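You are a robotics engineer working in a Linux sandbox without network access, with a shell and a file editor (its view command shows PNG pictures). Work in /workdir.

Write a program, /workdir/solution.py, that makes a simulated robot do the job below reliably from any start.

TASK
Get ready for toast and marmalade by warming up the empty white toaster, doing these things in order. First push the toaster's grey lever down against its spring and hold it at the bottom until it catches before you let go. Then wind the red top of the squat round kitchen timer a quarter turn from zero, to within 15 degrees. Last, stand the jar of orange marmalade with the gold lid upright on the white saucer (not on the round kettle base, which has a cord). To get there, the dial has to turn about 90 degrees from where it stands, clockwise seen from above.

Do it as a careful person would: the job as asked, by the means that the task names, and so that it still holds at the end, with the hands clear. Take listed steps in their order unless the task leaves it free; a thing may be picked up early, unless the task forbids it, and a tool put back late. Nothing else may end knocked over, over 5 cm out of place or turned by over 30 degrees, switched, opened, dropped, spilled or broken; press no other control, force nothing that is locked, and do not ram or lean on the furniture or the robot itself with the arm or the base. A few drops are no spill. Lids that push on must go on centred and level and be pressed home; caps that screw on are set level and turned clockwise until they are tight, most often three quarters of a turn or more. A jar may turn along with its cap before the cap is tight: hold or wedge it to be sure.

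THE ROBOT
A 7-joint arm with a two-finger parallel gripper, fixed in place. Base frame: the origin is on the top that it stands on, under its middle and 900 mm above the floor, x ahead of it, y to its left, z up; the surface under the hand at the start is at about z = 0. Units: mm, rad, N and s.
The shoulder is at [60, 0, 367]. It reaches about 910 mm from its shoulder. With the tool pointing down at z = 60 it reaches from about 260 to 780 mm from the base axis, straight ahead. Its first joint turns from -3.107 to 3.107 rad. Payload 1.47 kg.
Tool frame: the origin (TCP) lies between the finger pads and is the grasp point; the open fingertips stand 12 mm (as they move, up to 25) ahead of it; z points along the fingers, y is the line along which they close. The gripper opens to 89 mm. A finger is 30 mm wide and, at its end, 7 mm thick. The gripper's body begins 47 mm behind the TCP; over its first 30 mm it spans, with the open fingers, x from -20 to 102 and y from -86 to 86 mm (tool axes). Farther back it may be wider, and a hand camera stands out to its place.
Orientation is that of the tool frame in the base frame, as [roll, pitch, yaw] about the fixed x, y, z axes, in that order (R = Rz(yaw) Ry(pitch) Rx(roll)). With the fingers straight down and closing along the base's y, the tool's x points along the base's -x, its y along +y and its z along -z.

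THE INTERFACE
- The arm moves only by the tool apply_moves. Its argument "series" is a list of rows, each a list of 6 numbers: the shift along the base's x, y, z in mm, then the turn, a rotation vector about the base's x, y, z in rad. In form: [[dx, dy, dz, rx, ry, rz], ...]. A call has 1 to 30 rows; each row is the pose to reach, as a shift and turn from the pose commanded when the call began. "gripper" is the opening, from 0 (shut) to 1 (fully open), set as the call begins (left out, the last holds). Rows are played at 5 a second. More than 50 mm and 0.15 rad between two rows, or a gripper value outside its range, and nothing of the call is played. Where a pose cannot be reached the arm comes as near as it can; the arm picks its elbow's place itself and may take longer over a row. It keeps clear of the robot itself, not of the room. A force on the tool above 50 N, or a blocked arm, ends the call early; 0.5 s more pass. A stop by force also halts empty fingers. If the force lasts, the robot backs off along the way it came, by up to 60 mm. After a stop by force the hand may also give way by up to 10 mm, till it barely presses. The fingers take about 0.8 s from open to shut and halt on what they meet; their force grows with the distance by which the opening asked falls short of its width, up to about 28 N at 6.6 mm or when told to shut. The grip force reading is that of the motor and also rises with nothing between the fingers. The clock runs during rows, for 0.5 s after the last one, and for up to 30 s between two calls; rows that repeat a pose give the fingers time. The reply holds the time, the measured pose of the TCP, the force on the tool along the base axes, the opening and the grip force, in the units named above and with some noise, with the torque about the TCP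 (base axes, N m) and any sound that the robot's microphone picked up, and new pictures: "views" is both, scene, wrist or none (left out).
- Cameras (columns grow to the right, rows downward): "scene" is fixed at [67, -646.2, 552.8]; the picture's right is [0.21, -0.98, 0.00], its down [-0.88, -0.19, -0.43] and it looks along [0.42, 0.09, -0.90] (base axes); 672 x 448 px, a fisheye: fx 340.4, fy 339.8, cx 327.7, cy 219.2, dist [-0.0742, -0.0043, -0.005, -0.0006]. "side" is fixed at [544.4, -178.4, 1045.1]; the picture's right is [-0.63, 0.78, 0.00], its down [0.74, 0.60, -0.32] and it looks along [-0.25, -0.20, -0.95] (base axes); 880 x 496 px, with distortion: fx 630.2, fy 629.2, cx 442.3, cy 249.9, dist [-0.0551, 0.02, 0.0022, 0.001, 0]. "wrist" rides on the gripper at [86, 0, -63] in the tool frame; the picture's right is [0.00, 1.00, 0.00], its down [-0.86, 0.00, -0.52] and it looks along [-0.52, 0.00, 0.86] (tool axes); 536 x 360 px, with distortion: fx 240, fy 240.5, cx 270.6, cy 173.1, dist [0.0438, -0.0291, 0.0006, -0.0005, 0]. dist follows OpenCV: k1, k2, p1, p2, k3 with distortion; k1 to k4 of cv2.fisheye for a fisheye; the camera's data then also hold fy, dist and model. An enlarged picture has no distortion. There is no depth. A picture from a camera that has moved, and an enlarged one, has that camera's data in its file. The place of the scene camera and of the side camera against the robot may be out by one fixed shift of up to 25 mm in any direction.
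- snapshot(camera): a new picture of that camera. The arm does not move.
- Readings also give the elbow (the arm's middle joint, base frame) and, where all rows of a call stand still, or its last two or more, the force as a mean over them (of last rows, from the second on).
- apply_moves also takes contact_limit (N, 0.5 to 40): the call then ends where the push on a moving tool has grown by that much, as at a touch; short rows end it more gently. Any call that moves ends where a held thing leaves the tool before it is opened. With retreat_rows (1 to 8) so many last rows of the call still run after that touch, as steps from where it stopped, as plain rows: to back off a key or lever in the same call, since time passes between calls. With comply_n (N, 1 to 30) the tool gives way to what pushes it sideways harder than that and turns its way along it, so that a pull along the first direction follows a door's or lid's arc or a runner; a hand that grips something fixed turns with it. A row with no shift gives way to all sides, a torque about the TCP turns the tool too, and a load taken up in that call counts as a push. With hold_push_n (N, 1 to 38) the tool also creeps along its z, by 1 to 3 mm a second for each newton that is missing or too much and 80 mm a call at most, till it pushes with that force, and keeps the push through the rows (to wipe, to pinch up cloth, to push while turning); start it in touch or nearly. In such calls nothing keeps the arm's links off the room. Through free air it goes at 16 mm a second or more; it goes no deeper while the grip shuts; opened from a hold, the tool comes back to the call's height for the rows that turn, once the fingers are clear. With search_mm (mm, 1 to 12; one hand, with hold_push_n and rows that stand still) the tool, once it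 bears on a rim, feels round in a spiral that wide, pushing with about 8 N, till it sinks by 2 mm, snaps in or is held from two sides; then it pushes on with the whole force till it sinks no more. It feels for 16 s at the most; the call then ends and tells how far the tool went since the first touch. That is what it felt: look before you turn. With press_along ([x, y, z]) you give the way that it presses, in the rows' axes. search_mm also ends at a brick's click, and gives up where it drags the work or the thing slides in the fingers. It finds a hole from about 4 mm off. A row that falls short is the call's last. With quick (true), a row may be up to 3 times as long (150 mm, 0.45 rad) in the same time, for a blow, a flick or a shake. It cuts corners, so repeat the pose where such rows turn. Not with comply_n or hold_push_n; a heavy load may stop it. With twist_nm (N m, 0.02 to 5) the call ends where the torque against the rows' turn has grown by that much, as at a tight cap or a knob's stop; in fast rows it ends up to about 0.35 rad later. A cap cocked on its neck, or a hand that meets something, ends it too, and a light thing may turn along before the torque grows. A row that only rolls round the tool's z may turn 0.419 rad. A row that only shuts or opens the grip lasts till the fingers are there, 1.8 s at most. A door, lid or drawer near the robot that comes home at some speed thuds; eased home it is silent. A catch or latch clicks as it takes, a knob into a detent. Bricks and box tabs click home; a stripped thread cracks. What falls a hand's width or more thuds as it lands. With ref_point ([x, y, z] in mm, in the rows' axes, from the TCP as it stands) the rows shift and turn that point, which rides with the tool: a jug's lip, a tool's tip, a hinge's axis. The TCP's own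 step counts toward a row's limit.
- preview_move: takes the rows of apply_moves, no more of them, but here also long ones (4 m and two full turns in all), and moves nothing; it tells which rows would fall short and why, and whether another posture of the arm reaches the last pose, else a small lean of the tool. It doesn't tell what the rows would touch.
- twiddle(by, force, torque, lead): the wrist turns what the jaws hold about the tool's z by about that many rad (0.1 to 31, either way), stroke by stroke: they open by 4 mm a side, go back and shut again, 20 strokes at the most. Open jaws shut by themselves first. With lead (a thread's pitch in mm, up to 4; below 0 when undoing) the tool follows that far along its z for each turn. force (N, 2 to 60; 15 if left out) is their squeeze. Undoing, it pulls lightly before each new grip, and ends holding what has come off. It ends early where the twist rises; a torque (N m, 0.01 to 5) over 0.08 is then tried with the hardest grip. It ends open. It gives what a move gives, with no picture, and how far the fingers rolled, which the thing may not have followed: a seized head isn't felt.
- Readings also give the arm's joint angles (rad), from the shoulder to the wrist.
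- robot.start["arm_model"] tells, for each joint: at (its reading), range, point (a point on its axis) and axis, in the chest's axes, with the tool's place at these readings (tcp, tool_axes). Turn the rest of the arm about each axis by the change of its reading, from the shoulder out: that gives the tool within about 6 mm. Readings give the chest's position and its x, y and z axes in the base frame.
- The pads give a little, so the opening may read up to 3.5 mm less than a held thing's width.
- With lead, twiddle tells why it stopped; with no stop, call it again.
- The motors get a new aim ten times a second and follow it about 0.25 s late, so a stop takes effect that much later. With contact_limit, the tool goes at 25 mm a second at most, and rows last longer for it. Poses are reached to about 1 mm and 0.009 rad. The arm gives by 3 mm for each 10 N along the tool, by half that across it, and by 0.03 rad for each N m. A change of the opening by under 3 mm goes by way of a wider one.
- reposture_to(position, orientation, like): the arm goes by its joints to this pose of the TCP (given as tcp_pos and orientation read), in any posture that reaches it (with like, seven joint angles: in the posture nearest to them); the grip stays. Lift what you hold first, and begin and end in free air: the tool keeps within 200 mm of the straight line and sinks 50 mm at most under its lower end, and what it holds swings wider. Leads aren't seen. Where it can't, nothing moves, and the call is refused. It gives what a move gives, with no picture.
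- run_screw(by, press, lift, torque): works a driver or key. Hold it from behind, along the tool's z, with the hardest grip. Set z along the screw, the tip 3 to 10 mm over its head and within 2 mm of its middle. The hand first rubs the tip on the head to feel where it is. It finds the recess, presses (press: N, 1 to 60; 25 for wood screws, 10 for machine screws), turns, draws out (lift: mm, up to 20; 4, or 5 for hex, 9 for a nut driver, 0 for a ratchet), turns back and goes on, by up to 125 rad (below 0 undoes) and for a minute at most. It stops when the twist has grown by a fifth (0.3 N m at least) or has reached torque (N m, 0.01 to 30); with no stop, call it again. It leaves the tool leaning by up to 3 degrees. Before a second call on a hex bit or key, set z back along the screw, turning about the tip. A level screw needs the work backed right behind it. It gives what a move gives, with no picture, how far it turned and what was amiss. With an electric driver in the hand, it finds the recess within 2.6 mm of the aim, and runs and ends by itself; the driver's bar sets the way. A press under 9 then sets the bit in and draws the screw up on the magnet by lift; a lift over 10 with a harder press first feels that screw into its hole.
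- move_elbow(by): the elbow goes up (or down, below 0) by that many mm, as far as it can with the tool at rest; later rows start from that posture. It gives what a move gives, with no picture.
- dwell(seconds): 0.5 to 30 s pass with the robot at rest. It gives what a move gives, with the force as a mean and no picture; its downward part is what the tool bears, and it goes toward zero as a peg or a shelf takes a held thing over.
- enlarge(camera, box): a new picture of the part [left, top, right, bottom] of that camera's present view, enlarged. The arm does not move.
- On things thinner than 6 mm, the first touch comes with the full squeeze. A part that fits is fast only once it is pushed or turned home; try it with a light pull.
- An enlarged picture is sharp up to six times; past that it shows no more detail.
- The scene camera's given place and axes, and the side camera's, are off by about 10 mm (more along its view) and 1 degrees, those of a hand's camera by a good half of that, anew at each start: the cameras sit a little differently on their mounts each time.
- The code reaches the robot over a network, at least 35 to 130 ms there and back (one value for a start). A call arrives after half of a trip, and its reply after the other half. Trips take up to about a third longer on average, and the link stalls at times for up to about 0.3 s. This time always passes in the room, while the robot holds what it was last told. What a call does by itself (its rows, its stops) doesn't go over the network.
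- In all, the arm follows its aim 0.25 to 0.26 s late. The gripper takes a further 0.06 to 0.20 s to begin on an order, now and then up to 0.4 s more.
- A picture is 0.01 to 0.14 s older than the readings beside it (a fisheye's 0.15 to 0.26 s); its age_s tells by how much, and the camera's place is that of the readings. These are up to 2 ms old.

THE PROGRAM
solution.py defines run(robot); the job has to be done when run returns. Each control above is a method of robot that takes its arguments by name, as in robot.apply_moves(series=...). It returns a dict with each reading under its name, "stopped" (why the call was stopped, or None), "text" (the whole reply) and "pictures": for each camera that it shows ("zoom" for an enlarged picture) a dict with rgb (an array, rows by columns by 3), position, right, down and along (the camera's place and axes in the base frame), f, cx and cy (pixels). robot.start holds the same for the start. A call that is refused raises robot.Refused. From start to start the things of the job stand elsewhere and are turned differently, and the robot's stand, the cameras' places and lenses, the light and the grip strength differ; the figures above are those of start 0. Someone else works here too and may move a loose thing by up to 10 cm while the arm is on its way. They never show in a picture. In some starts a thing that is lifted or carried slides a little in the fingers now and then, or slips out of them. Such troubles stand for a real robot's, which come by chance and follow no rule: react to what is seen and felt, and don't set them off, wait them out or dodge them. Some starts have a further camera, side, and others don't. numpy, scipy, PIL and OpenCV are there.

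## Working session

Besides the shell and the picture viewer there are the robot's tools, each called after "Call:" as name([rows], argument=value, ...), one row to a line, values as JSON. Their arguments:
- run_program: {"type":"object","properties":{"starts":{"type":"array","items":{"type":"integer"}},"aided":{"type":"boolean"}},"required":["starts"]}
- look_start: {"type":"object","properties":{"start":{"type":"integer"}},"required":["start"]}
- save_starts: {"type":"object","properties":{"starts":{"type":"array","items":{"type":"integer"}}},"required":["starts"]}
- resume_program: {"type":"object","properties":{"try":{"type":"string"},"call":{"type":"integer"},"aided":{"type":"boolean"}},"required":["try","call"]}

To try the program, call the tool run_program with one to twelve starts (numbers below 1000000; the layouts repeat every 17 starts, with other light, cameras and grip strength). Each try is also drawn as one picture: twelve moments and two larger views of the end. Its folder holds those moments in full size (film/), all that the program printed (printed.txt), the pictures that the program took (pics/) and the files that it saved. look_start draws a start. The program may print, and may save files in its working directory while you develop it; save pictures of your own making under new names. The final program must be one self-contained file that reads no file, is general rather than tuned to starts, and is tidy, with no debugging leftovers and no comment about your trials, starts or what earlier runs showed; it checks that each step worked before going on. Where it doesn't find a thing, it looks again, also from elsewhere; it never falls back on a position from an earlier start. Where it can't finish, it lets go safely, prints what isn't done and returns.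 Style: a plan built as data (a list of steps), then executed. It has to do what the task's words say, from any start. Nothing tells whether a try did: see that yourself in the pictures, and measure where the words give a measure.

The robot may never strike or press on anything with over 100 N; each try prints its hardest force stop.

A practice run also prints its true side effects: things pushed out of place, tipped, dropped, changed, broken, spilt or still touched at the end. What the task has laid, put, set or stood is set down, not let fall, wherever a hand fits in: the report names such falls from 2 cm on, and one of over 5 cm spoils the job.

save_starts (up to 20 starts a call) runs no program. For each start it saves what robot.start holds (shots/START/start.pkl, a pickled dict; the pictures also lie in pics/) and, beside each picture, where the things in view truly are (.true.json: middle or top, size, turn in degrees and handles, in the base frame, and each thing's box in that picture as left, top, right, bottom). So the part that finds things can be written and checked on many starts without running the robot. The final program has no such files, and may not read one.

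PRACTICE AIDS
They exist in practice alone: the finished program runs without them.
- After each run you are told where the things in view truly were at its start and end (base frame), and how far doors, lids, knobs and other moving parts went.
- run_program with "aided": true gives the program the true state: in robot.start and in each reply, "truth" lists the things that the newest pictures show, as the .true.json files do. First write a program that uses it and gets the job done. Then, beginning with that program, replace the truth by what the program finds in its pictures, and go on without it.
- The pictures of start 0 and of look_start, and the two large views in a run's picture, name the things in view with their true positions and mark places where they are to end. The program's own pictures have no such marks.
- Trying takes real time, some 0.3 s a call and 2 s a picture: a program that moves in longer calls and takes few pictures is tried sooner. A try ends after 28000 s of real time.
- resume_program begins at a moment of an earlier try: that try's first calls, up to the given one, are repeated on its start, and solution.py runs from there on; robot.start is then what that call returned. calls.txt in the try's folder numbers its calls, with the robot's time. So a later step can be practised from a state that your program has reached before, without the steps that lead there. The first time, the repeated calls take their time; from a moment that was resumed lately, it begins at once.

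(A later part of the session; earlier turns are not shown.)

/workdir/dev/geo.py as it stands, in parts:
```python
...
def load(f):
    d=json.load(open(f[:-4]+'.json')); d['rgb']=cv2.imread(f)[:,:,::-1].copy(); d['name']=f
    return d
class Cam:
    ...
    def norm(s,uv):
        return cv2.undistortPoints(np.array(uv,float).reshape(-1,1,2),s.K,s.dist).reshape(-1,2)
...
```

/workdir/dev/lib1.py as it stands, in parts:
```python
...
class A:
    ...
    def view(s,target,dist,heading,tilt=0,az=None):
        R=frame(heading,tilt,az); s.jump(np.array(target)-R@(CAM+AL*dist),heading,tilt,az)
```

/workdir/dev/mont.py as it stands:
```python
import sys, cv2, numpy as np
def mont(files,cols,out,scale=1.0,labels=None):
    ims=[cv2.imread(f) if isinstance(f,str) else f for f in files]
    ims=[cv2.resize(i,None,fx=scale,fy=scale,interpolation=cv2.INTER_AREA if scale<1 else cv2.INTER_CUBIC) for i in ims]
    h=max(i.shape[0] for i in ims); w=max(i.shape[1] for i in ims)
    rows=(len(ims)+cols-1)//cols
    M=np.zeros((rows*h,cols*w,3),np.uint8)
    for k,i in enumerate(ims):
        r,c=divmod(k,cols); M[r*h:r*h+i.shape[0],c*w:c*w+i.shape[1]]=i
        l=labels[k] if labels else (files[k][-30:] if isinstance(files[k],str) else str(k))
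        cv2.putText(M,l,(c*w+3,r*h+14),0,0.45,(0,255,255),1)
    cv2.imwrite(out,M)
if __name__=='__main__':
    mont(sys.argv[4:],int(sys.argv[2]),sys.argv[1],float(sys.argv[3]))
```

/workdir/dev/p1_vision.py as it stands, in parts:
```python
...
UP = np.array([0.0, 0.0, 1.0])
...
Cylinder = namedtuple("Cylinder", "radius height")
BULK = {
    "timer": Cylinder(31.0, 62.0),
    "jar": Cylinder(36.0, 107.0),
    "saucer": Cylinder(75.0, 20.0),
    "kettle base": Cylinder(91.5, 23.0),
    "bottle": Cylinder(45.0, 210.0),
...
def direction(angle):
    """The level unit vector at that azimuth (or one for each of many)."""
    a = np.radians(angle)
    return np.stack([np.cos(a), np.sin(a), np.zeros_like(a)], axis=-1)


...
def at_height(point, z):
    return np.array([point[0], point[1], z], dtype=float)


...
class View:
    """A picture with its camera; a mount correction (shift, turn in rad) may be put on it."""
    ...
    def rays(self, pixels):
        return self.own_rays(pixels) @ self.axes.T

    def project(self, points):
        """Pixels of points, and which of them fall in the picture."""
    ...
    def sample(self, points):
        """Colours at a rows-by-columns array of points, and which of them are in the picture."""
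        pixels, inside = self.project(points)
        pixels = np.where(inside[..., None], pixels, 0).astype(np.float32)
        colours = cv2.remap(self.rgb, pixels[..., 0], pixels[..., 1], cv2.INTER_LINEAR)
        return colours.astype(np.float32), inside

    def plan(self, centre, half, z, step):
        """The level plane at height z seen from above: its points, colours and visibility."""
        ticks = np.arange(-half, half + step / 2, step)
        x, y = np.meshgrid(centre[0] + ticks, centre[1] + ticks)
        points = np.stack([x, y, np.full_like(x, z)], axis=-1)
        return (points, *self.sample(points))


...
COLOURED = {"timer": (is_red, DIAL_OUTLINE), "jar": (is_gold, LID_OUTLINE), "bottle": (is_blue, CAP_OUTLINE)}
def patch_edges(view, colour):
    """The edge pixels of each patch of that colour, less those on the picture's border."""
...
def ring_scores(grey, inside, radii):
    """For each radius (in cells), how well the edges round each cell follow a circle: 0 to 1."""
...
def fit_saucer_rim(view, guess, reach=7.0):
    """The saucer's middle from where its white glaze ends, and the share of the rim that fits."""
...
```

```bash
cd /workdir/dev; cat t4.py t5.py geo.py; python3 -c "
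import pickle
L=pickle.load(open('../runs/005_start1/log.pkl','rb'))
for k,v in L[-1]['truth'].items(): print(k,{a:b for a,b in v.items() if a not in('box','name')})
print(L[0]['pic'].keys())
"; nproc
```

```text
import pickle,glob,time,sys
from p1_vision import *
from mont import mont
ims=[];lab=[]
for s,tags in (('1',['s1','s2','s3','saucer']),('6',['toaster','timer_near','jar_hover','jar_near']),('8',['s1','timer_hover','jar_near','jar_done'])):
    L=pickle.load(open(f'../runs/005_start{s}/log.pkl','rb'))
    for t in tags:
        l=[l for l in L if l['tag']==t][0]; im=l['pic']['rgb'][:,:,::-1].copy()
        v=View(l['pic'])
        for c,col in((is_red,(0,255,0)),(is_gold,(255,0,255))):
            for e,a in patch_edges(v,c):
                for x,y in e: im[int(y),int(x)]=col
        ims.append(im); lab.append(s+t)
mont(ims,4,'m.png',0.93,lab)
import pickle,glob,time,sys
from p1_vision import *
np.set_printoptions(precision=1,suppress=True,linewidth=200)
D={'timer':[],'jar':[]}; S=[];SL=[]
for f in sorted(glob.glob('../runs/005_*/log.pkl')):
    L=pickle.load(open(f,'rb')); m=pickle.load(open(f[:-7]+'mount.pkl','rb'))
    for l in L:
        v=View(l['pic'],m); T=l['truth']; tag=l['tag']
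        for n,tn,z,tags in(('timer','dial',52,('s1','s3','timer','band','timer_hover','timer_near','timer_after','band_after')),('jar','lid',100,('s1','jar_hover','jar_near','jar_held','jar_lifted','jar_short','jar_done'))):
            if tag in tags and tn in T:
                c=np.array(T[tn]['centre']); px=v.project(c)[0]
                E=[e for e,a in patch_edges(v,COLOURED[n][0]) if np.linalg.norm(e.mean(0)-px)<0.4*np.ptp(e[:,0])]
                if E: D[n].append((v,E[0],c-[0,0,48 if n=='timer' else 100],tag))
        if tag in('s2','saucer','jar_hover','jar_near','jar_short','toaster'):
            c=np.array(T['saucer']['centre']); S.append((v,c,tag))
        if tag in('toaster','lever_hover'): SL.append((v,np.array(T['toaster lever']['handles'][0]),tag))
def gaps(v,e,foot,out):
    r=v.rays(e); h,ra=np.array(out).T
    t=(h[:,None]+foot[2]-v.origin[2])/r[:,2]; o=v.origin[:2]+t[...,None]*r[:,:2]-foot[:2]
    return (np.linalg.norm(o,axis=-1)-ra[:,None]).min(0),t[0]/v.f
for n,x0,mk in(('timer',[45,31,53,58,27,62,21,0],lambda p:[(p[0],p[1]),(p[2],p[1]),(p[3],p[4]),(p[5],p[6])]),('jar',[93,30.5,105,30,0],lambda p:[(p[0],p[1]),(p[2],p[3])])):
    def res(p,each=False):
        R=[]
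        for v,e,c,tag in D[n]:
            g,s=gaps(v,e,c,mk(p)); R.append(g+p[-1]*s)
        return R if each else np.concatenate(R)
    p=least_squares(res,x0,loss='cauchy',f_scale=1).x; print(n,p,np.median(abs(res(p))))
    by={}
    for (v,e,c,tag),r in zip(D[n],res(p,True)): by.setdefault(tag,[]).append(np.median(r))
    for k in by: print('  ',k,np.array(by[k])[:8])
from geo import grid
from mont import mont
ims=[]
for v,h,tag in SL[:6]:
    U,V=np.meshgrid(np.arange(40,240,.5),np.arange(-60,60,.5))
    im=v.sample(at_height(h,180)+U[...,None]*direction(15)+V[...,None]*direction(105))[0].astype(np.uint8)[:,:,::-1].copy()
    ims.append(grid(im,(40,240),(-60,60),.5,20))
for v,c,tag in S[:12]:
    A,Rr=np.meshgrid(np.arange(0,360,.9)+azimuth(v.origin-c),np.arange(35,95,.25))
    im=v.sample(at_height(c,20)+Rr[...,None]*direction(A))[0].astype(np.uint8)[:,:,::-1].copy()
    ims.append(grid(im,(0,36),(35,95),.25,10))
mont(ims,4,'m.png',1,[t[2] for t in SL[:6]+S[:12]])
import numpy as np, cv2, json, glob, os
from scipy.spatial.transform import Rotation as Rot
from scipy.optimize import least_squares
np.set_printoptions(precision=3,suppress=True,linewidth=200)
def load(f):
    d=json.load(open(f[:-4]+'.json')); d['rgb']=cv2.imread(f)[:,:,::-1].copy(); d['name']=f
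    return d
class Cam:
    def __init__(s,d,corr=np.zeros(6)):
        s.d=d; s.rgb=d['rgb']
        R=np.c_[d['right'],d['down'],d['along']]; u,_,v=np.linalg.svd(R); s.R0=u@v; s.p0=np.array(d['position'],float)
        s.K=np.array([[d['f'],0,d['cx']],[0,d.get('fy',d['f']),d['cy']],[0,0,1.]])
        s.dist=np.array(d.get('dist',[0,0,0,0,0]),float); s.set(corr)
    def set(s,c):
        s.p=s.p0+s.R0@c[:3]; s.R=s.R0@Rot.from_rotvec(c[3:]).as_matrix(); return s
    def norm(s,uv):
        return cv2.undistortPoints(np.array(uv,float).reshape(-1,1,2),s.K,s.dist).reshape(-1,2)
    def rays(s,uv):
        n=s.norm(uv); r=np.c_[n,np.ones(len(n))]@s.R.T
        return r/np.linalg.norm(r,axis=1)[:,None]
    def plane(s,uv,z):
        r=s.rays(uv); return s.p+r*((z-s.p[2])/r[:,2])[:,None]
    def proj(s,P):
        q=(np.array(P,float).reshape(-1,3)-s.p)@s.R
        return cv2.projectPoints(q,np.zeros(3),np.zeros(3),s.K,s.dist)[0].reshape(-1,2)
def tri(cams,uvs):
    A=np.zeros((3,3));b=np.zeros(3)
    for c,uv in zip(cams,uvs):
        r=c.rays([uv])[0]; M=np.eye(3)-np.outer(r,r); A+=M; b+=M@c.p
    return np.linalg.solve(A,b)
def handeye(cams,verbose=True):
    sift=cv2.SIFT_create(contrastThreshold=0.015)
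    F=[]
    for c in cams:
        g=cv2.cvtColor(c.rgb,cv2.COLOR_RGB2GRAY)
        k,de=sift.detectAndCompute(g,None)
        n=c.norm([x.pt for x in k]); n=np.c_[n,np.ones(len(n))]; F.append((n/np.linalg.norm(n,axis=1)[:,None],de))
    I,J,A,B=[],[],[],[]
    for i in range(len(cams)):
        for j in range(i):
            if np.linalg.norm(cams[i].p0-cams[j].p0)<40: continue
            for m,n in cv2.BFMatcher().knnMatch(F[i][1],F[j][1],k=2):
                if m.distance<0.75*n.distance:
                    I.append(i);J.append(j);A.append(F[i][0][m.queryIdx]);B.append(F[j][0][m.trainIdx])
    I,J,A,B=map(np.array,(I,J,A,B))
    R0=np.array([c.R0 for c in cams]); P0=np.array([c.p0 for c in cams])
    def res(x,full=False):
        R=R0@Rot.from_rotvec(x[3:]).as_matrix(); P=P0+R0@x[:3]
        a=np.einsum('nij,nj->ni',R[I],A); b=np.einsum('nij,nj->ni',R[J],B); t=P[J]-P[I]
        na,nb=np.cross(t,a),np.cross(t,b)
        e=240*np.sum(na*b,1)/np.sqrt(np.sum(na**2,1)+np.sum(nb**2,1))
        if full:
            n=np.cross(a,b); nn=np.sum(n*n,1)
            return e,np.sum(nb*n,1)/nn,np.sum(na*n,1)/nn
        return e
    x=np.zeros(6); sig=np.r_[[6.]*3,[0.01]*3]
    for gate,sc in((15,3),(4,1),(2,.5)):
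        e,da,db=res(x,True); ok=(abs(e)<gate)&(da>140)&(db>140)&(da<3000)
        r=least_squares(lambda x:np.r_[res(x)[ok],0.3*x/sig],x,loss='cauchy',f_scale=sc,x_scale=sig); x=r.x
    C=np.linalg.inv(r.jac.T@r.jac)*0.25
    if verbose: print(len(I),ok.sum(),'med',np.median(abs(res(x)[ok])),'x',x[:3],np.degrees(x[3:]),'sd',np.sqrt(np.diag(C))[:3],np.degrees(np.sqrt(np.diag(C))[3:]))
    return x
def rect(c,o,u,v,ru,rv,step=1.):
    U,V=np.meshgrid(np.arange(ru[0],ru[1],step),np.arange(rv[0],rv[1],step))
    P=np.array(o)+U[...,None]*np.array(u)+V[...,None]*np.array(v)
    uv=c.proj(P.reshape(-1,3)).reshape(*U.shape,2).astype(np.float32)
    return cv2.remap(c.rgb,uv[...,0],uv[...,1],cv2.INTER_CUBIC)[:,:,::-1].copy()
def grid(im,ru,rv,step,g=10):
    for a in range(int(np.ceil(ru[0]/g))*g,int(ru[1]),g):
        x=int(round((a-ru[0])/step)); im[::4,x]=(0,255,0) if a else (0,0,255)
        if a%(2*g)==0: cv2.putText(im,str(a),(x,im.shape[0]-4),0,.35,(255,255,0),1)
    for a in range(int(np.ceil(rv[0]/g))*g,int(rv[1]),g):
        y=int(round((a-rv[0])/step)); im[y,::4]=(0,255,0) if a else (0,0,255)
        if a%(2*g)==0: cv2.putText(im,str(a),(0,y),0,.35,(255,255,0),1)
    return im
toaster lever {'centre': [737.0, -463.0, 62.0], 'handles': [[642.0, -489.0, 90.0]], 'moves': 'slides', 'axis': [0.0, 0.0, -1.0], 'now': 57.7, 'shut_open': [0.0, 58.0]}
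dial {'centre': [271.0, -319.0, 48.0], 'moves': 'turns', 'axis': [0.0, 0.0, -1.0], 'pivot': [271.0, -319.0, 39.0], 'now': 85.8, 'shut_open': [0.0, 355.0]}
orange marmalade jar {'centre': [419.0, -552.0, 52.0], 'size': [72.0, 72.0, 103.0], 'yaw': 111.0, 'tilt': 0, 'foot_top_z': [0.0, 103.0]}
saucer {'centre': [573.0, -672.0, 10.0], 'size': [150.0, 150.0, 20.0], 'yaw': -45.0, 'tilt': 0, 'foot_top_z': [0.0, 20.0]}
drink bottle cap {'centre': [419.0, -97.0, 195.0], 'size': [67.0, 67.0, 26.0], 'yaw': -93.0, 'tilt': 0, 'foot_top_z': [182.0, 208.0]}
drink bottle {'centre': [419.0, -97.0, 102.0], 'size': [90.0, 90.0, 203.0], 'yaw': -93.0, 'tilt': 0, 'foot_top_z': [0.0, 203.0]}
thyme jar lid {'centre': [577.0, -104.0, 130.0], 'size': [41.0, 41.0, 20.0], 'yaw': -53.0, 'tilt': 57, 'foot_top_z': [107.0, 152.0]}
cloves jar lid {'centre': [542.0, -58.0, 130.0], 'size': [41.0, 41.0, 20.0], 'yaw': -53.0, 'tilt': 57, 'foot_top_z': [107.0, 152.0]}
chilli jar lid {'centre': [507.0, -12.0, 130.0], 'size': [41.0, 41.0, 20.0], 'yaw': -53.0, 'tilt': 57, 'foot_top_z': [107.0, 152.0]}
oregano jar lid {'centre': [558.0, -119.0, 78.0], 'size': [41.0, 41.0, 20.0], 'yaw': -53.0, 'tilt': 57, 'foot_top_z': [55.0, 100.0]}
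cumin jar lid {'centre': [523.0, -73.0, 78.0], 'size': [41.0, 41.0, 20.0], 'yaw': -53.0, 'tilt': 57, 'foot_top_z': [55.0, 100.0]}
paprika jar lid {'centre': [488.0, -26.0, 78.0], 'size': [41.0, 41.0, 20.0], 'yaw': -53.0, 'tilt': 57, 'foot_top_z': [55.0, 100.0]}
thyme jar {'centre': [605.0, -83.0, 106.0], 'size': [41.0, 41.0, 97.0], 'yaw': -53.0, 'tilt': 57, 'foot_top_z': [63.0, 150.0]}
cloves jar {'centre': [570.0, -37.0, 106.0], 'size': [41.0, 41.0, 97.0], 'yaw': -53.0, 'tilt': 57, 'foot_top_z': [63.0, 150.0]}
garlic jar lid {'centre': [389.0, 54.0, 114.0], 'size': [53.0, 53.0, 22.0], 'yaw': -47.0, 'tilt': 0, 'foot_top_z': [103.0, 125.0]}
mustard powder box {'centre': [502.0, 118.0, 254.0], 'size': [66.0, 40.0, 88.0], 'yaw': -73.0, 'tilt': 0, 'foot_top_z': [210.0, 298.0]}
lid {'centre': [419.0, -552.0, 100.0], 'size': [61.0, 61.0, 14.0], 'yaw': 111.0, 'tilt': 0, 'foot_top_z': [93.0, 107.0]}
kitchen timer {'centre': [271.0, -319.0, 17.0], 'size': [62.0, 62.0, 34.0], 'yaw': -69.0, 'tilt': 0, 'foot_top_z': [0.0, 35.0]}
kettle plug {'centre': [801.0, -199.0, 358.0], 'size': [36.0, 38.0, 43.0], 'yaw': -45.0, 'tilt': 90, 'foot_top_z': [339.0, 377.0]}
kettle base {'centre': [540.0, -429.0, 12.0], 'size': [183.0, 183.0, 23.0], 'yaw': -83.0, 'tilt': 0, 'foot_top_z': [0.0, 23.0]}
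browning dial {'centre': [643.0, -458.0, 52.0], 'handles': [[638.0, -459.0, 52.0]], 'moves': 'turns', 'axis': [0.97, 0.26, 0.0], 'pivot': [649.0, -456.0, 52.0], 'now': 0.0, 'shut_open': [0.0, 270.0]}
toaster cancel button {'centre': [661.0, -517.0, 52.0], 'handles': [[658.0, -518.0, 52.0]], 'moves': 'slides', 'axis': [0.97, 0.26, 0.0], 'now': -0.0, 'shut_open': [0.0, 4.0]}
toaster {'centre': [778.0, -452.0, 89.0], 'size': [156.0, 250.0, 178.0], 'yaw': -75.0, 'tilt': 0, 'foot_top_z': [0.0, 179.0]}
kettle cord {'centre': [724.0, -237.0, 96.0], 'corners': [[793.0, -206.0, 308.0], [561.0, -316.0, 5.0], [557.0, -337.0, 7.0], [791.0, -217.0, 150.0]], 'top_z': 322.0}
toaster plug {'centre': [845.0, -242.0, 358.0], 'size': [36.0, 38.0, 43.0], 'yaw': -45.0, 'tilt': 90, 'foot_top_z': [339.0, 377.0]}
toaster cord {'centre': [886.0, -361.0, 161.0], 'corners': [[833.0, -247.0, 309.0], [833.0, -247.0, 309.0], [926.0, -462.0, 47.0], [926.0, -462.0, 47.0]], 'top_z': 322.0}
garlic jar {'centre': [389.0, 54.0, 61.0], 'size': [52.0, 52.0, 122.0], 'yaw': -47.0, 'tilt': 0, 'foot_top_z': [0.0, 122.0]}
dict_keys(['position', 'right', 'down', 'along', 'f', 'cx', 'cy', 'fy', 'dist', 'model', 'age_s', 'rgb'])
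2
```

View /workdir/start0/pics/000_side.png

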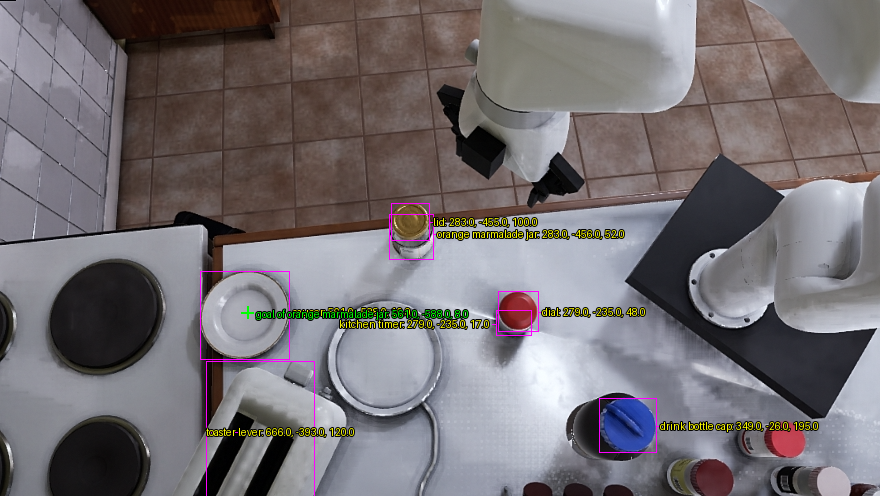

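View /workdir/start0/pics/000_scene.png

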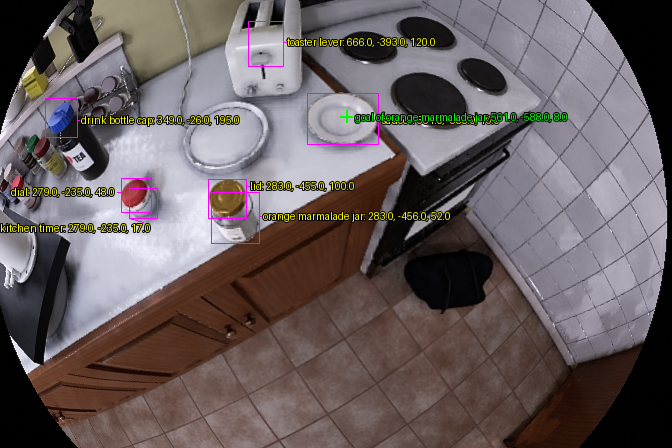

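```bash
cd /workdir; cat dev/summ.py; python3 - <<'E'
import pickle,glob,json,numpy as np
for s in range(17):
    T={}
    for f in glob.glob(f'shots/{s}/**/*.true.json',recursive=True):
        d=json.load(open(f)); d=d if isinstance(d,list) else d.get('things',d)
        for t in d: T[t['name']]=t
    st=pickle.load(open(f'shots/{s}/start.pkl','rb'))
    g=lambda n:(np.array(T[n]['centre'][:2]).astype(int).tolist() if n in T else None)
    print(s,'tcp',np.round(st['tcp_pos']).astype(int).tolist(),'timer',g('dial'),T.get('kitchen timer',{}).get('yaw'),'jar',g('lid'),'saucer',g('saucer'),'kettle',g('kettle base'),'lever',T.get('toaster lever',{}).get('handles'),'bottle',g('drink bottle cap'),list(st['pictures']))
E
```

```text
import pickle, json, glob, sys, os
import numpy as np
for i in map(int,sys.argv[1:]):
    s=pickle.load(open(f'shots/{i}/start.pkl','rb'))
    th={}
    for f in glob.glob(f'shots/{i}/pics/*.true.json'):
        for t in json.load(open(f))['things']:
            th.setdefault(t['name'],t).setdefault('seen',[]).append(os.path.basename(f)[4:-10])
    print('==',i,s['tcp_pos'],s['orientation'],s['joint angles'],list(s['pictures']),s['pictures']['scene']['position'],s['pictures']['scene']['rgb'].shape, s['pictures']['wrist']['f'])
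    for n,t in sorted(th.items()):
        print('   ',n,{k:v for k,v in t.items() if k not in('name','box','moves','axis','tilt')})
0 tcp [257, -326, 424] timer [279, -235] 43.0 jar [283, -455] saucer [561, -588] kettle None lever [[571.0, -418.0, 148.0]] bottle [349, -26] ['scene', 'wrist', 'side']
1 tcp [410, -215, 346] timer [270, -317] None jar None saucer [573, -672] kettle None lever [[642.0, -489.0, 148.0]] bottle [419, -97] ['scene', 'wrist', 'side']
2 tcp [278, -334, 408] timer [288, -287] -79.0 jar [396, -599] saucer [537, -636] kettle None lever [[606.0, -454.0, 148.0]] bottle [384, -62] ['scene', 'wrist', 'side']
3 tcp [-39, -467, 434] timer [130, -318] None jar None saucer [538, -636] kettle None lever [[606.0, -453.0, 148.0]] bottle None ['scene', 'wrist', 'side']
4 tcp [80, -504, 379] timer [263, -259] None jar [394, -578] saucer [538, -636] kettle None lever [[606.0, -453.0, 148.0]] bottle None ['scene', 'wrist', 'side']
5 tcp [182, -383, 407] timer [317, -501] -126.0 jar [404, -580] saucer [537, -636] kettle None lever [[606.0, -454.0, 148.0]] bottle [384, -62] ['scene', 'wrist', 'side']
6 tcp [458, -64, 366] timer [226, -251] None jar None saucer [543, -616] kettle None lever [[571.0, -418.0, 148.0]] bottle [349, -26] ['scene', 'wrist', 'side']
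7 tcp [-19, -464, 434] timer [288, -303] None jar None saucer [538, -636] kettle None lever [[606.0, -453.0, 148.0]] bottle None ['scene', 'wrist', 'side']
8 tcp [141, -488, 360] timer [253, -374] -59.0 jar [403, -558] saucer [538, -636] kettle None lever [[606.0, -453.0, 148.0]] bottle None ['scene', 'wrist', 'side']
9 tcp [456, -82, 336] timer [270, -333] None jar None saucer [538, -636] kettle None lever [[606.0, -453.0, 148.0]] bottle [384, -61] ['scene', 'wrist', 'side']
10 tcp [416, -321, 351] timer [315, -514] -147.0 jar [229, -380] saucer [538, -636] kettle [504, -394] lever [[606.0, -453.0, 148.0]] bottle [384, -61] ['scene', 'wrist', 'side']
11 tcp [421, -106, 401] timer [214, -340] None jar None saucer [538, -636] kettle None lever [[606.0, -453.0, 148.0]] bottle [384, -61] ['scene', 'wrist', 'side']
12 tcp [222, -432, 367] timer [275, -433] -62.0 jar [389, -580] saucer [573, -672] kettle None lever [[642.0, -489.0, 148.0]] bottle [419, -97] ['scene', 'wrist', 'side']
13 tcp [269, -278, 403] timer [243, -390] -1.0 jar [331, -505] saucer [537, -636] kettle None lever [[606.0, -454.0, 148.0]] bottle [384, -62] ['scene', 'wrist', 'side']
14 tcp [147, -449, 392] timer [238, -378] -180.0 jar [346, -525] saucer [538, -636] kettle None lever [[606.0, -453.0, 148.0]] bottle None ['scene', 'wrist', 'side']
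15 tcp [48, -401, 331] timer [192, -327] -29.0 jar [383, -563] saucer [537, -636] kettle None lever [[606.0, -454.0, 148.0]] bottle None ['scene', 'wrist', 'side']
16 tcp [340, -314, 435] timer [291, -361] 56.0 jar [408, -590] saucer [573, -672] kettle None lever [[641.0, -489.0, 148.0]] bottle [419, -97] ['scene', 'wrist', 'side']
```

```bash
cd /workdir/dev; python3 t5.py
```

```text
timer [49.1 31.1 49.5 56.5 28.2 56.1 27.2  1.1] 0.8909570581833435
   s1 [-0.4  0.3  1.1 -0.1 -0.2]
   s3 [-0.5 -0.5 -0.3  0.  -0.4]
   timer [-0.3 -0.3  0.2  0.2  0.5  0.5 -0.1  0. ]
   band [-0.2 -0.2  0.2  0.2  0.2  0.3 -0.1 -0.1]
   timer_hover [ 0.   0.6  0.2 -0.2 -0.6]
   timer_near [-1.2  0.4  0.  -0.5 -0.8]
   timer_after [-0.  -0.1  0.3 -0.3 -0.5]
   band_after [-0.  -0.2 -0.1  0.1 -0.2]
jar [375.5 -19.4 108.   27.3   1.5] 0.9001278708420177
   s1 [-0.7 -0.3  1.5 -0.1 -0.3]
   jar_hover [-0.1 -0.2  0.2 -0.1 -0.8]
   jar_near [ 0.1 -0.5  0.2 -0.5 -1.1]
   jar_held [-0.3  0.   0.7  0.1 -0.5]
   jar_lifted [-0.8 -0.4  0.8  0.3 -0.6]
   jar_done [-0.6  0.1  0.2 -0.1 -0.6]
   jar_short [ 0.2  0.5  0.5 -0.4]
```

```bash
cd /workdir/dev; cat > t6.py <<'E'
import pickle,glob,time,sys
from p1_vision import *
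from mont import mont
ims=[];lab=[]
for s,tags in (('1',['s1','jar_hover','jar_near','jar_held']),('6',['jar_hover','jar_held','jar_done','timer_near']),('8',['s1','timer','band','timer_hover'])):
    L=pickle.load(open(f'../runs/005_start{s}/log.pkl','rb')); m=pickle.load(open(f'../runs/005_start{s}/mount.pkl','rb'))
    for t in tags:
        l=[l for l in L if l['tag']==t][0]; v=View(l['pic'],m)
        jar=t.startswith('jar') or (t=='s1' and s=='1')
        c=np.array(l['truth']['lid' if jar else 'dial']['centre']); foot=c-[0,0,100 if jar else 48]
        px=v.project(c)[0]; w=v.f*55/np.linalg.norm(c-v.origin); k=400/(2*w)
        M=np.array([[k,0,200-k*px[0]],[0,k,200-k*px[1]]])
        im=cv2.warpAffine(v.rgb[:,:,::-1].copy(),M,(400,400),flags=cv2.INTER_CUBIC)
        for e,a in patch_edges(v,is_gold if jar else is_red):
            for p in e: cv2.circle(im,tuple(np.round(M@np.r_[p,1]).astype(int)),1,(255,0,255),-1)
        for z,r in ([(93,30.5),(107,30.5)] if jar else [(35,31),(49,31),(62,22)]):
            for p in v.project(foot+z*UP+r*direction(np.arange(0,360,6.)))[0]: cv2.circle(im,tuple(np.round(M@np.r_[p,1]).astype(int)),1,(0,255,0),-1)
        ims.append(im); lab.append(s+t)
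mont(ims,4,'m.png',1,lab)
E
python3 t6.py
```

```text
(no output)
```

View /workdir/dev/m.png

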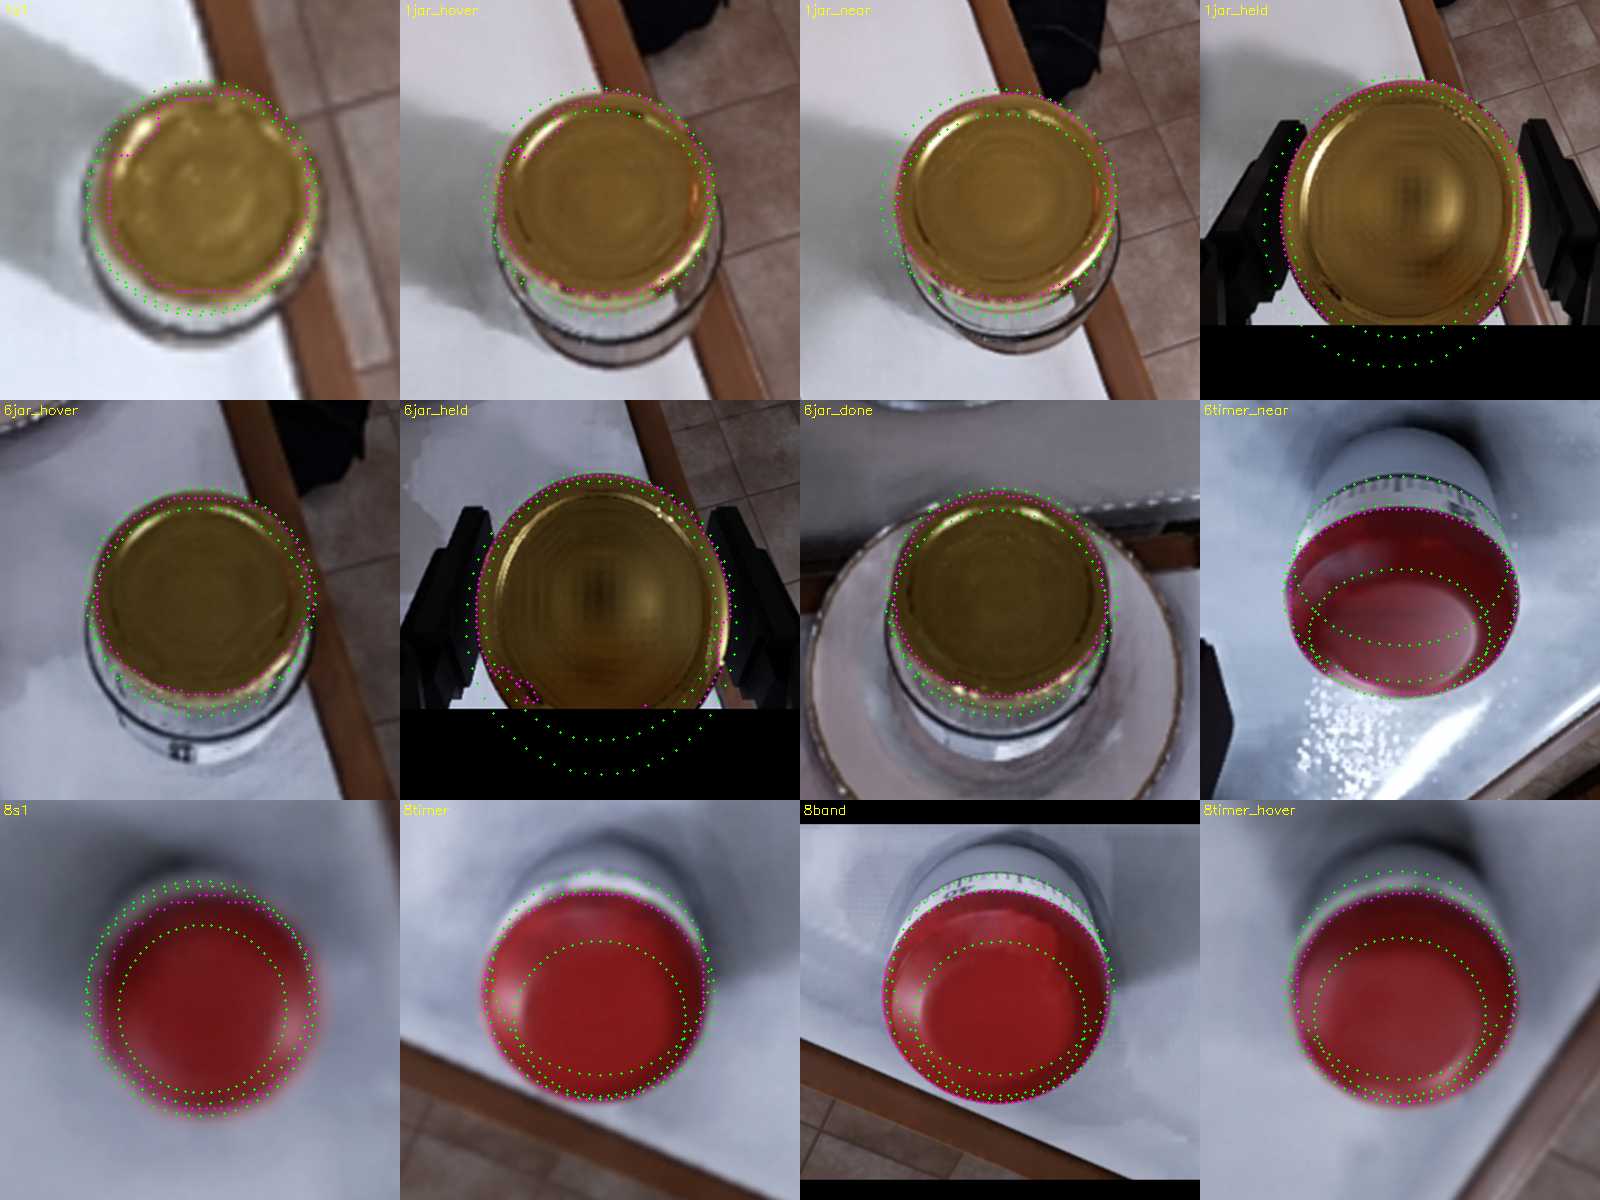

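```bash
cd /workdir/dev; cat > t5.py <<'E'
import pickle,glob,time,sys
from p1_vision import *
np.set_printoptions(precision=1,suppress=True,linewidth=200)
D={'timer':[],'jar':[]}; S=[];SL=[]
for f in sorted(glob.glob('../runs/005_*/log.pkl')):
    L=pickle.load(open(f,'rb')); m=pickle.load(open(f[:-7]+'mount.pkl','rb'))
    for l in L:
        v=View(l['pic'],m); T=l['truth']; tag=l['tag']
        for n,tn,z,tags in(('timer','dial',52,('s1','s3','timer','band','timer_hover','timer_near','timer_after','band_after')),('jar','lid',100,('s1','jar_hover','jar_near','jar_held','jar_lifted','jar_short','jar_done'))):
            if tag in tags and tn in T:
                c=np.array(T[tn]['centre']); px=v.project(c)[0]
                E=[e for e,a in patch_edges(v,COLOURED[n][0]) if np.linalg.norm(e.mean(0)-px)<0.4*np.ptp(e[:,0])]
                if E: D[n].append((v,E[0],c-[0,0,48 if n=='timer' else 100],tag))
def gaps(v,e,foot,out):
    r=v.rays(e); h,ra=np.array(out).T
    t=(h[:,None]+foot[2]-v.origin[2])/r[:,2]; o=v.origin[:2]+t[...,None]*r[:,:2]-foot[:2]
    return (np.linalg.norm(o,axis=-1)-ra[:,None]).min(0),t[0]/v.f
for n,x0,mk in(('timer',[31,30,27,21,1],lambda p:[(48.5,p[0]),(53,p[1]),(57.5,p[2]),(62,p[3])]),('jar',[30,29,27,1.5],lambda p:[(95,p[0]),(102,p[1]),(107,p[2])])):
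    def res(p,each=False):
        R=[]
        for v,e,c,tag in D[n]:
            g,s=gaps(v,e,c,mk(p)); R.append(g/s+p[-1])
        return R if each else np.concatenate(R)
    p=least_squares(res,x0,loss='cauchy',f_scale=2).x; print(n,p,np.median(abs(res(p))))
    by={}
    for (v,e,c,tag),r in zip(D[n],res(p,True)): by.setdefault(tag,[]).append(np.median(r))
    for k in by: print('  ',k,np.array(by[k])[:8])
E
python3 t5.py
```

```text
timer [31.  30.2 27.  21.3  1.1] 1.3706863290752502
   s1 [-0.2  0.2  0.7 -0.  -0. ]
   s3 [-0.3 -0.3 -0.2 -0.  -0.1]
   timer [-0.3 -0.4  0.2  0.2  0.6  0.5 -0.1  0.2]
   band [-1.2 -0.4 -0.4 -0.2  0.9  1.1 -0.5  0.4]
   timer_hover [-0.1  0.5  0.2 -0.3 -0.6]
   timer_near [-2.5  0.6  0.  -1.2 -1.4]
   timer_after [-0.2 -0.   0.4 -0.1 -0.8]
   band_after [-0.3 -0.7  0.2 -0.1 -0.7]
jar [27.1 28.6 29.7  2. ] 1.3663597621652392
   s1 [-0.2  0.   1.   0.1 -0.1]
   jar_hover [-0.4 -0.2  0.3 -0.1 -1. ]
   jar_near [-0.4 -0.6  0.3 -0.9 -1.2]
   jar_held [-1.1  0.1  1.6 -0.1 -1.3]
   jar_lifted [-2.3 -1.   1.9  0.4 -1.1]
   jar_done [-0.8  0.   0.5 -0.  -0.4]
   jar_short [ 0.2  1.2  0.9 -1. ]
```

```bash
cd /workdir/dev; cat > t7.py <<'E'
import pickle,glob,time,sys
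from p1_vision import *
from mont import mont
ims=[];lab=[]
for s in '13568':
    L=pickle.load(open(f'../runs/005_start{s}/log.pkl','rb')); m=pickle.load(open(f'../runs/005_start{s}/mount.pkl','rb'))
    for t in ['s2','saucer','toaster','jar_short']:
        l=[l for l in L if l['tag']==t][0]; v=View(l['pic'],m)
        c=(np.array(l['truth']['saucer']['centre'])+np.array(L[-1]['truth']['kettle base']['centre']))/2
        P,C,I=v.plan(c,225,17,1.25)
        im=(C*I[...,None]).astype(np.uint8)[::-1,:,::-1].copy()
        ims.append(im); lab.append(s+t)
mont(ims,5,'m.png',0.95,lab)
E
python3 t7.py
```

```text
(no output)
```

View /workdir/dev/m.png

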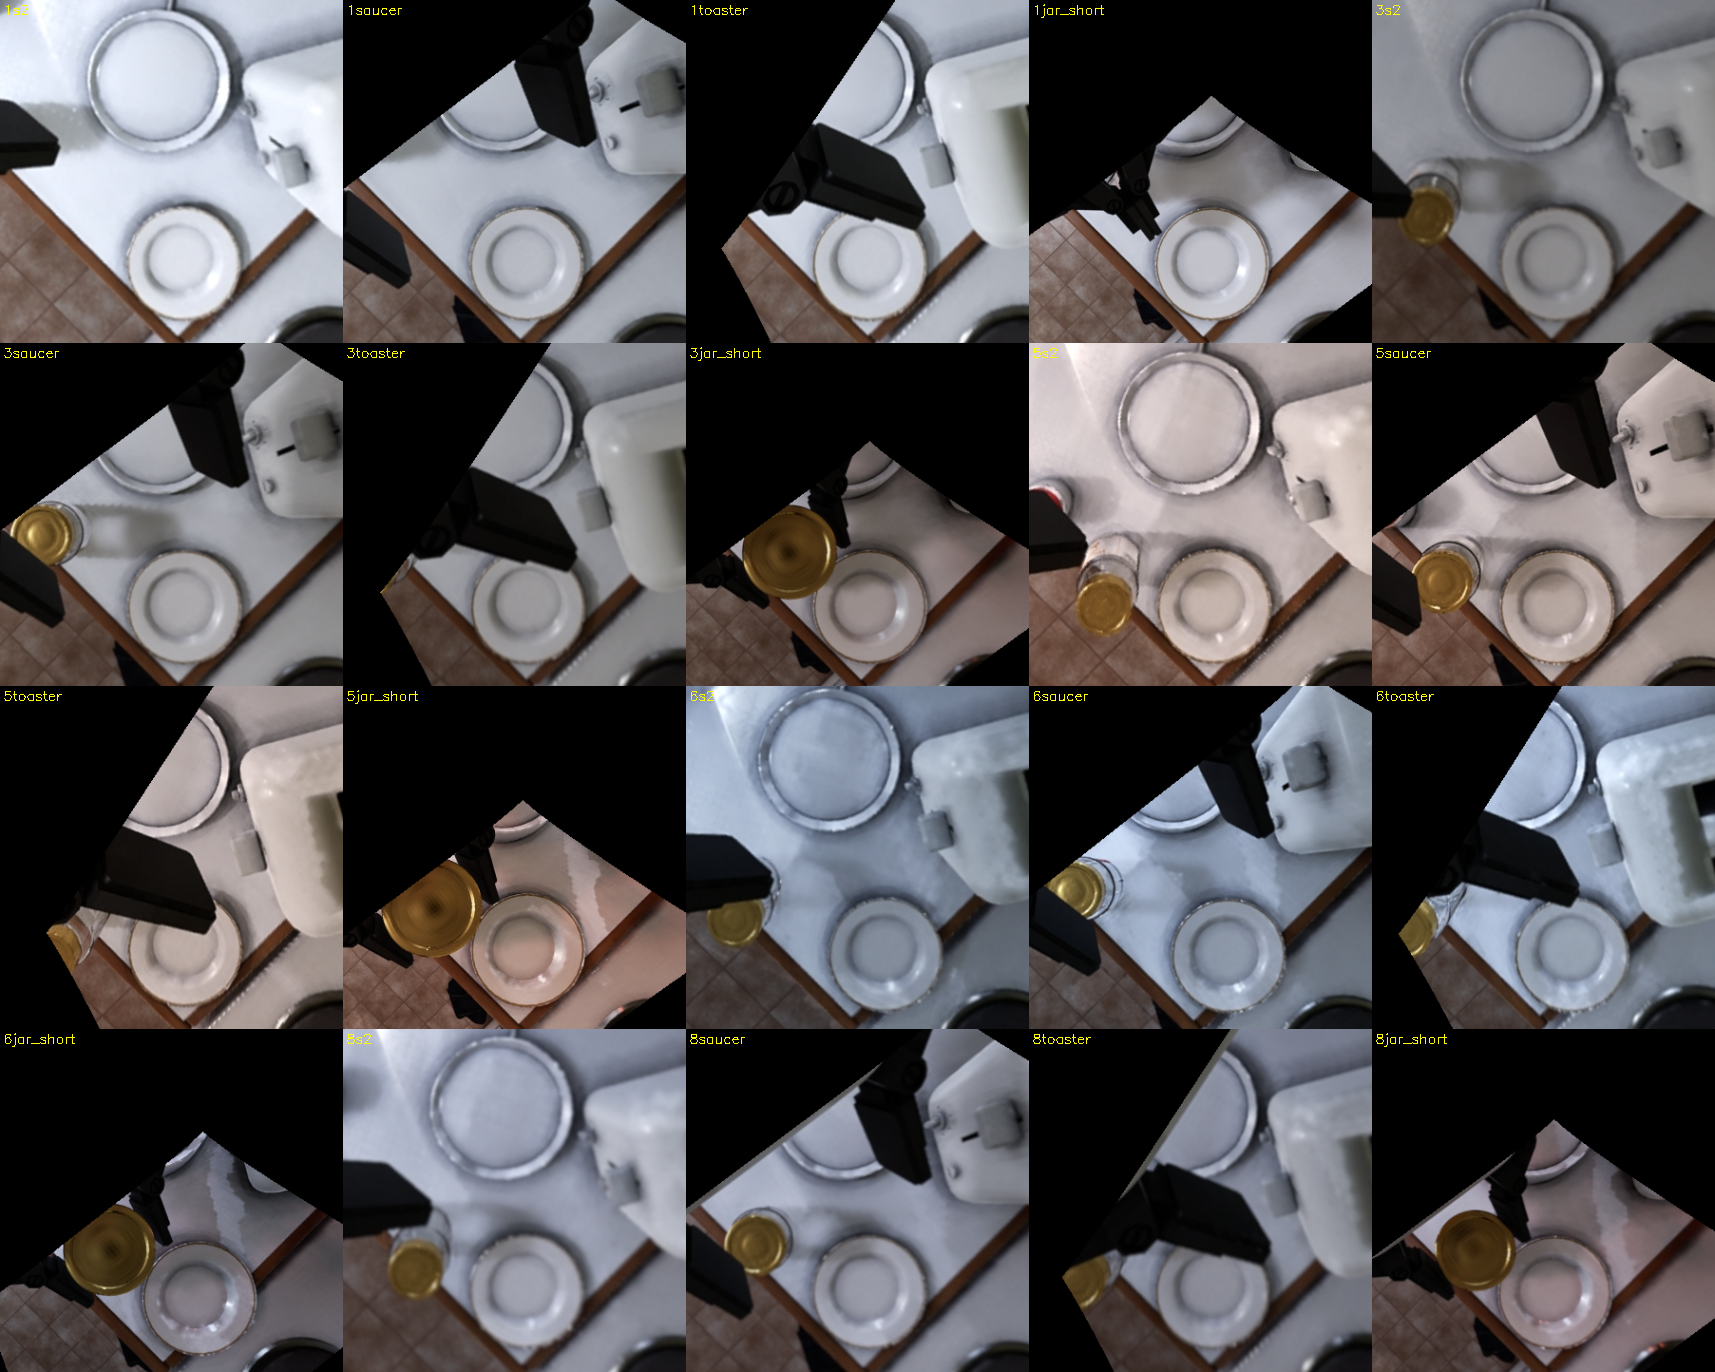

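```bash
cd /workdir/dev; cat > t8.py <<'E'
import pickle,glob,time,sys
import p1_vision as P
from p1_vision import *
np.set_printoptions(precision=2,suppress=True,linewidth=220)
def ring_profile(view,c,z,radii):
    spokes=direction(np.arange(0,360,4.))
    col,ins=view.sample(at_height(c,z)+radii[None,:,None]*spokes[:,None,:])
    g=cv2.GaussianBlur(np.log(col.mean(-1)+10),(5,3),1.0)
    ok=ins.all(1)
    return g[ok],col[ok]
V=[]
for s in '13568':
    L=pickle.load(open(f'../runs/005_start{s}/log.pkl','rb')); m=pickle.load(open(f'../runs/005_start{s}/mount.pkl','rb'))
    for l in L:
        if l['tag'] in ['s1','s2','saucer','toaster','jar_hover','jar_short']:
            v=View(l['pic'],m); V.append((s,l['tag'],v,np.array(l['truth']['saucer']['centre']),np.array(L[-1]['truth']['kettle base']['centre'])))
for z in (14,16,18,20):
    P.BULK['saucer']=Cylinder(75,z); E=[]
    for s,t,v,c,k in V:
        m,sh=fit_saucer_rim(v,c)
        if sh>0.4:
            d=(c-v.origin)[:2]; d/=np.linalg.norm(d); e=(m-c)[:2]; E.append((e@d,np.cross(d,e),sh))
    E=np.array(E); print(z,len(E),len(V),E.mean(0),E.std(0))
step=2.
for s,t,v,c,k in V:
    out=[]
    for x in (c,k):
        if not v.project(x)[1]: out.append('-'); continue
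        pts,col,ins=v.plan(x,130,17,step); g=col.mean(-1); n=len(g)//2
        sc=[r[n-3:n+4,n-3:n+4].max() for r in ring_scores(g,ins,np.array([36,40,44,72,76,90])/step)]
        out.append(str(np.array(sc)))
    print(s,t,*out)
E
python3 t8.py 2>&1 | grep -v Deprec
```

```text
  d=(c-v.origin)[:2]; d/=np.linalg.norm(d); e=(m-c)[:2]; E.append((e@d,np.cross(d,e),sh))
14 30 30 [ 1.8  -0.55  0.87] [1.19 0.79 0.14]
16 30 30 [ 0.45 -0.52  0.86] [1.3  0.81 0.13]
18 30 30 [-0.83 -0.5   0.83] [1.44 0.84 0.13]
20 30 30 [-2.09 -0.46  0.8 ] [1.63 0.86 0.12]
1 s1 [0.27 0.33 0.33 0.43 0.41 0.38] [0.01 0.02 0.02 0.77 0.89 0.8 ]
1 s2 [0.53 0.6  0.54 0.93 0.84 0.71] [0.01 0.02 0.02 0.7  0.82 0.79]
1 saucer [0.56 0.67 0.67 0.92 0.85 0.64] [ 0.08  0.03 -0.    0.2   0.22  0.26]
1 toaster [0.54 0.63 0.63 0.73 0.72 0.57] [0.01 0.01 0.01 0.4  0.4  0.31]
1 jar_hover [0.46 0.51 0.45 0.68 0.61 0.49] [0.03 0.01 0.01 0.8  0.88 0.77]
1 jar_short [0.58 0.73 0.53 0.88 0.77 0.42] -
3 s1 [0.57 0.63 0.63 0.74 0.63 0.45] [0.01 0.02 0.02 0.76 0.85 0.81]
3 s2 [0.64 0.64 0.64 0.95 0.81 0.61] [0.01 0.01 0.02 0.73 0.82 0.82]
3 saucer [0.63 0.67 0.69 0.93 0.81 0.55] [0.08 0.02 0.02 0.24 0.26 0.27]
3 toaster [0.58 0.66 0.65 0.74 0.7  0.56] [0.   0.01 0.01 0.43 0.42 0.34]
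3 jar_hover [0.54 0.67 0.58 0.92 0.8  0.57] [0.1  0.12 0.11 0.58 0.72 0.63]
3 jar_short [0.65 0.7  0.6  0.87 0.76 0.47] -
5 s1 [0.61 0.59 0.64 0.58 0.55 0.43] [0.02 0.02 0.01 0.72 0.88 0.74]
5 s2 [0.61 0.65 0.6  0.92 0.81 0.68] [ 0.04  0.02 -0.    0.69  0.83  0.71]
5 saucer [0.6  0.64 0.68 0.92 0.85 0.63] [-0.02 -0.04 -0.03  0.28  0.25  0.26]
5 toaster [0.45 0.51 0.47 0.7  0.59 0.41] -
5 jar_hover [0.65 0.65 0.65 0.9  0.83 0.64] [0.17 0.22 0.15 0.4  0.55 0.55]
5 jar_short [0.71 0.69 0.68 0.89 0.77 0.5 ] -
6 s1 [0.7  0.65 0.64 0.71 0.65 0.44] [0.05 0.08 0.06 0.64 0.83 0.67]
6 s2 [0.6  0.66 0.58 0.88 0.81 0.53] [0.01 0.06 0.04 0.65 0.82 0.68]
6 saucer [0.66 0.72 0.69 0.83 0.8  0.45] -
6 toaster [0.59 0.71 0.64 0.8  0.69 0.37] [0.01 0.01 0.01 0.41 0.44 0.37]
6 jar_hover [0.58 0.65 0.58 0.84 0.76 0.48] [0.1  0.11 0.16 0.56 0.63 0.59]
6 jar_short [0.63 0.63 0.62 0.79 0.74 0.32] -
8 s1 [0.56 0.63 0.47 0.65 0.58 0.46] [0.01 0.01 0.01 0.77 0.81 0.73]
8 s2 [0.55 0.64 0.52 0.86 0.78 0.67] [0.07 0.06 0.05 0.71 0.77 0.72]
8 saucer [0.61 0.65 0.58 0.93 0.83 0.59] [-0.08 -0.07 -0.06  0.18  0.18  0.23]
8 toaster [0.57 0.71 0.66 0.72 0.6  0.44] [-0.03 -0.03 -0.02  0.43  0.44  0.36]
8 jar_hover [0.6  0.66 0.48 0.88 0.8  0.57] [0.13 0.13 0.07 0.58 0.62 0.61]
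8 jar_short [0.63 0.63 0.55 0.78 0.71 0.45] -
```

```bash
cd /workdir/dev; cat > t7.py <<'E'
import pickle,glob,time,sys
from p1_vision import *
from mont import mont
ims=[];lab=[]
for s in '13568':
    L=pickle.load(open(f'../runs/005_start{s}/log.pkl','rb')); m=pickle.load(open(f'../runs/005_start{s}/mount.pkl','rb'))
    for t in ['s2','toaster','lever_hover','lever_after']:
        l=[l for l in L if l['tag']==t][0]; v=View(l['pic'],m)
        c=np.array(l['truth']['toaster lever']['handles'][0])+direction(15)*120
        P,C,I=v.plan(c,150,178,1)
        im=(C*I[...,None]).astype(np.uint8)[::-1,:,::-1].copy()
        ims.append(im); lab.append(s+t)
mont(ims,4,'m.png',0.9,lab)
ims=[]
for s in '13568':
    L=pickle.load(open(f'../runs/005_start{s}/log.pkl','rb'))
    for t in ['toaster','lever_hover','lever_after']:
        l=[l for l in L if l['tag']==t][0]; ims.append(l['pic']['rgb'][:,:,::-1].copy())
mont(ims[:9],3,'m1.png',0.9)
E
python3 t7.py
```

```text
(no output)
```

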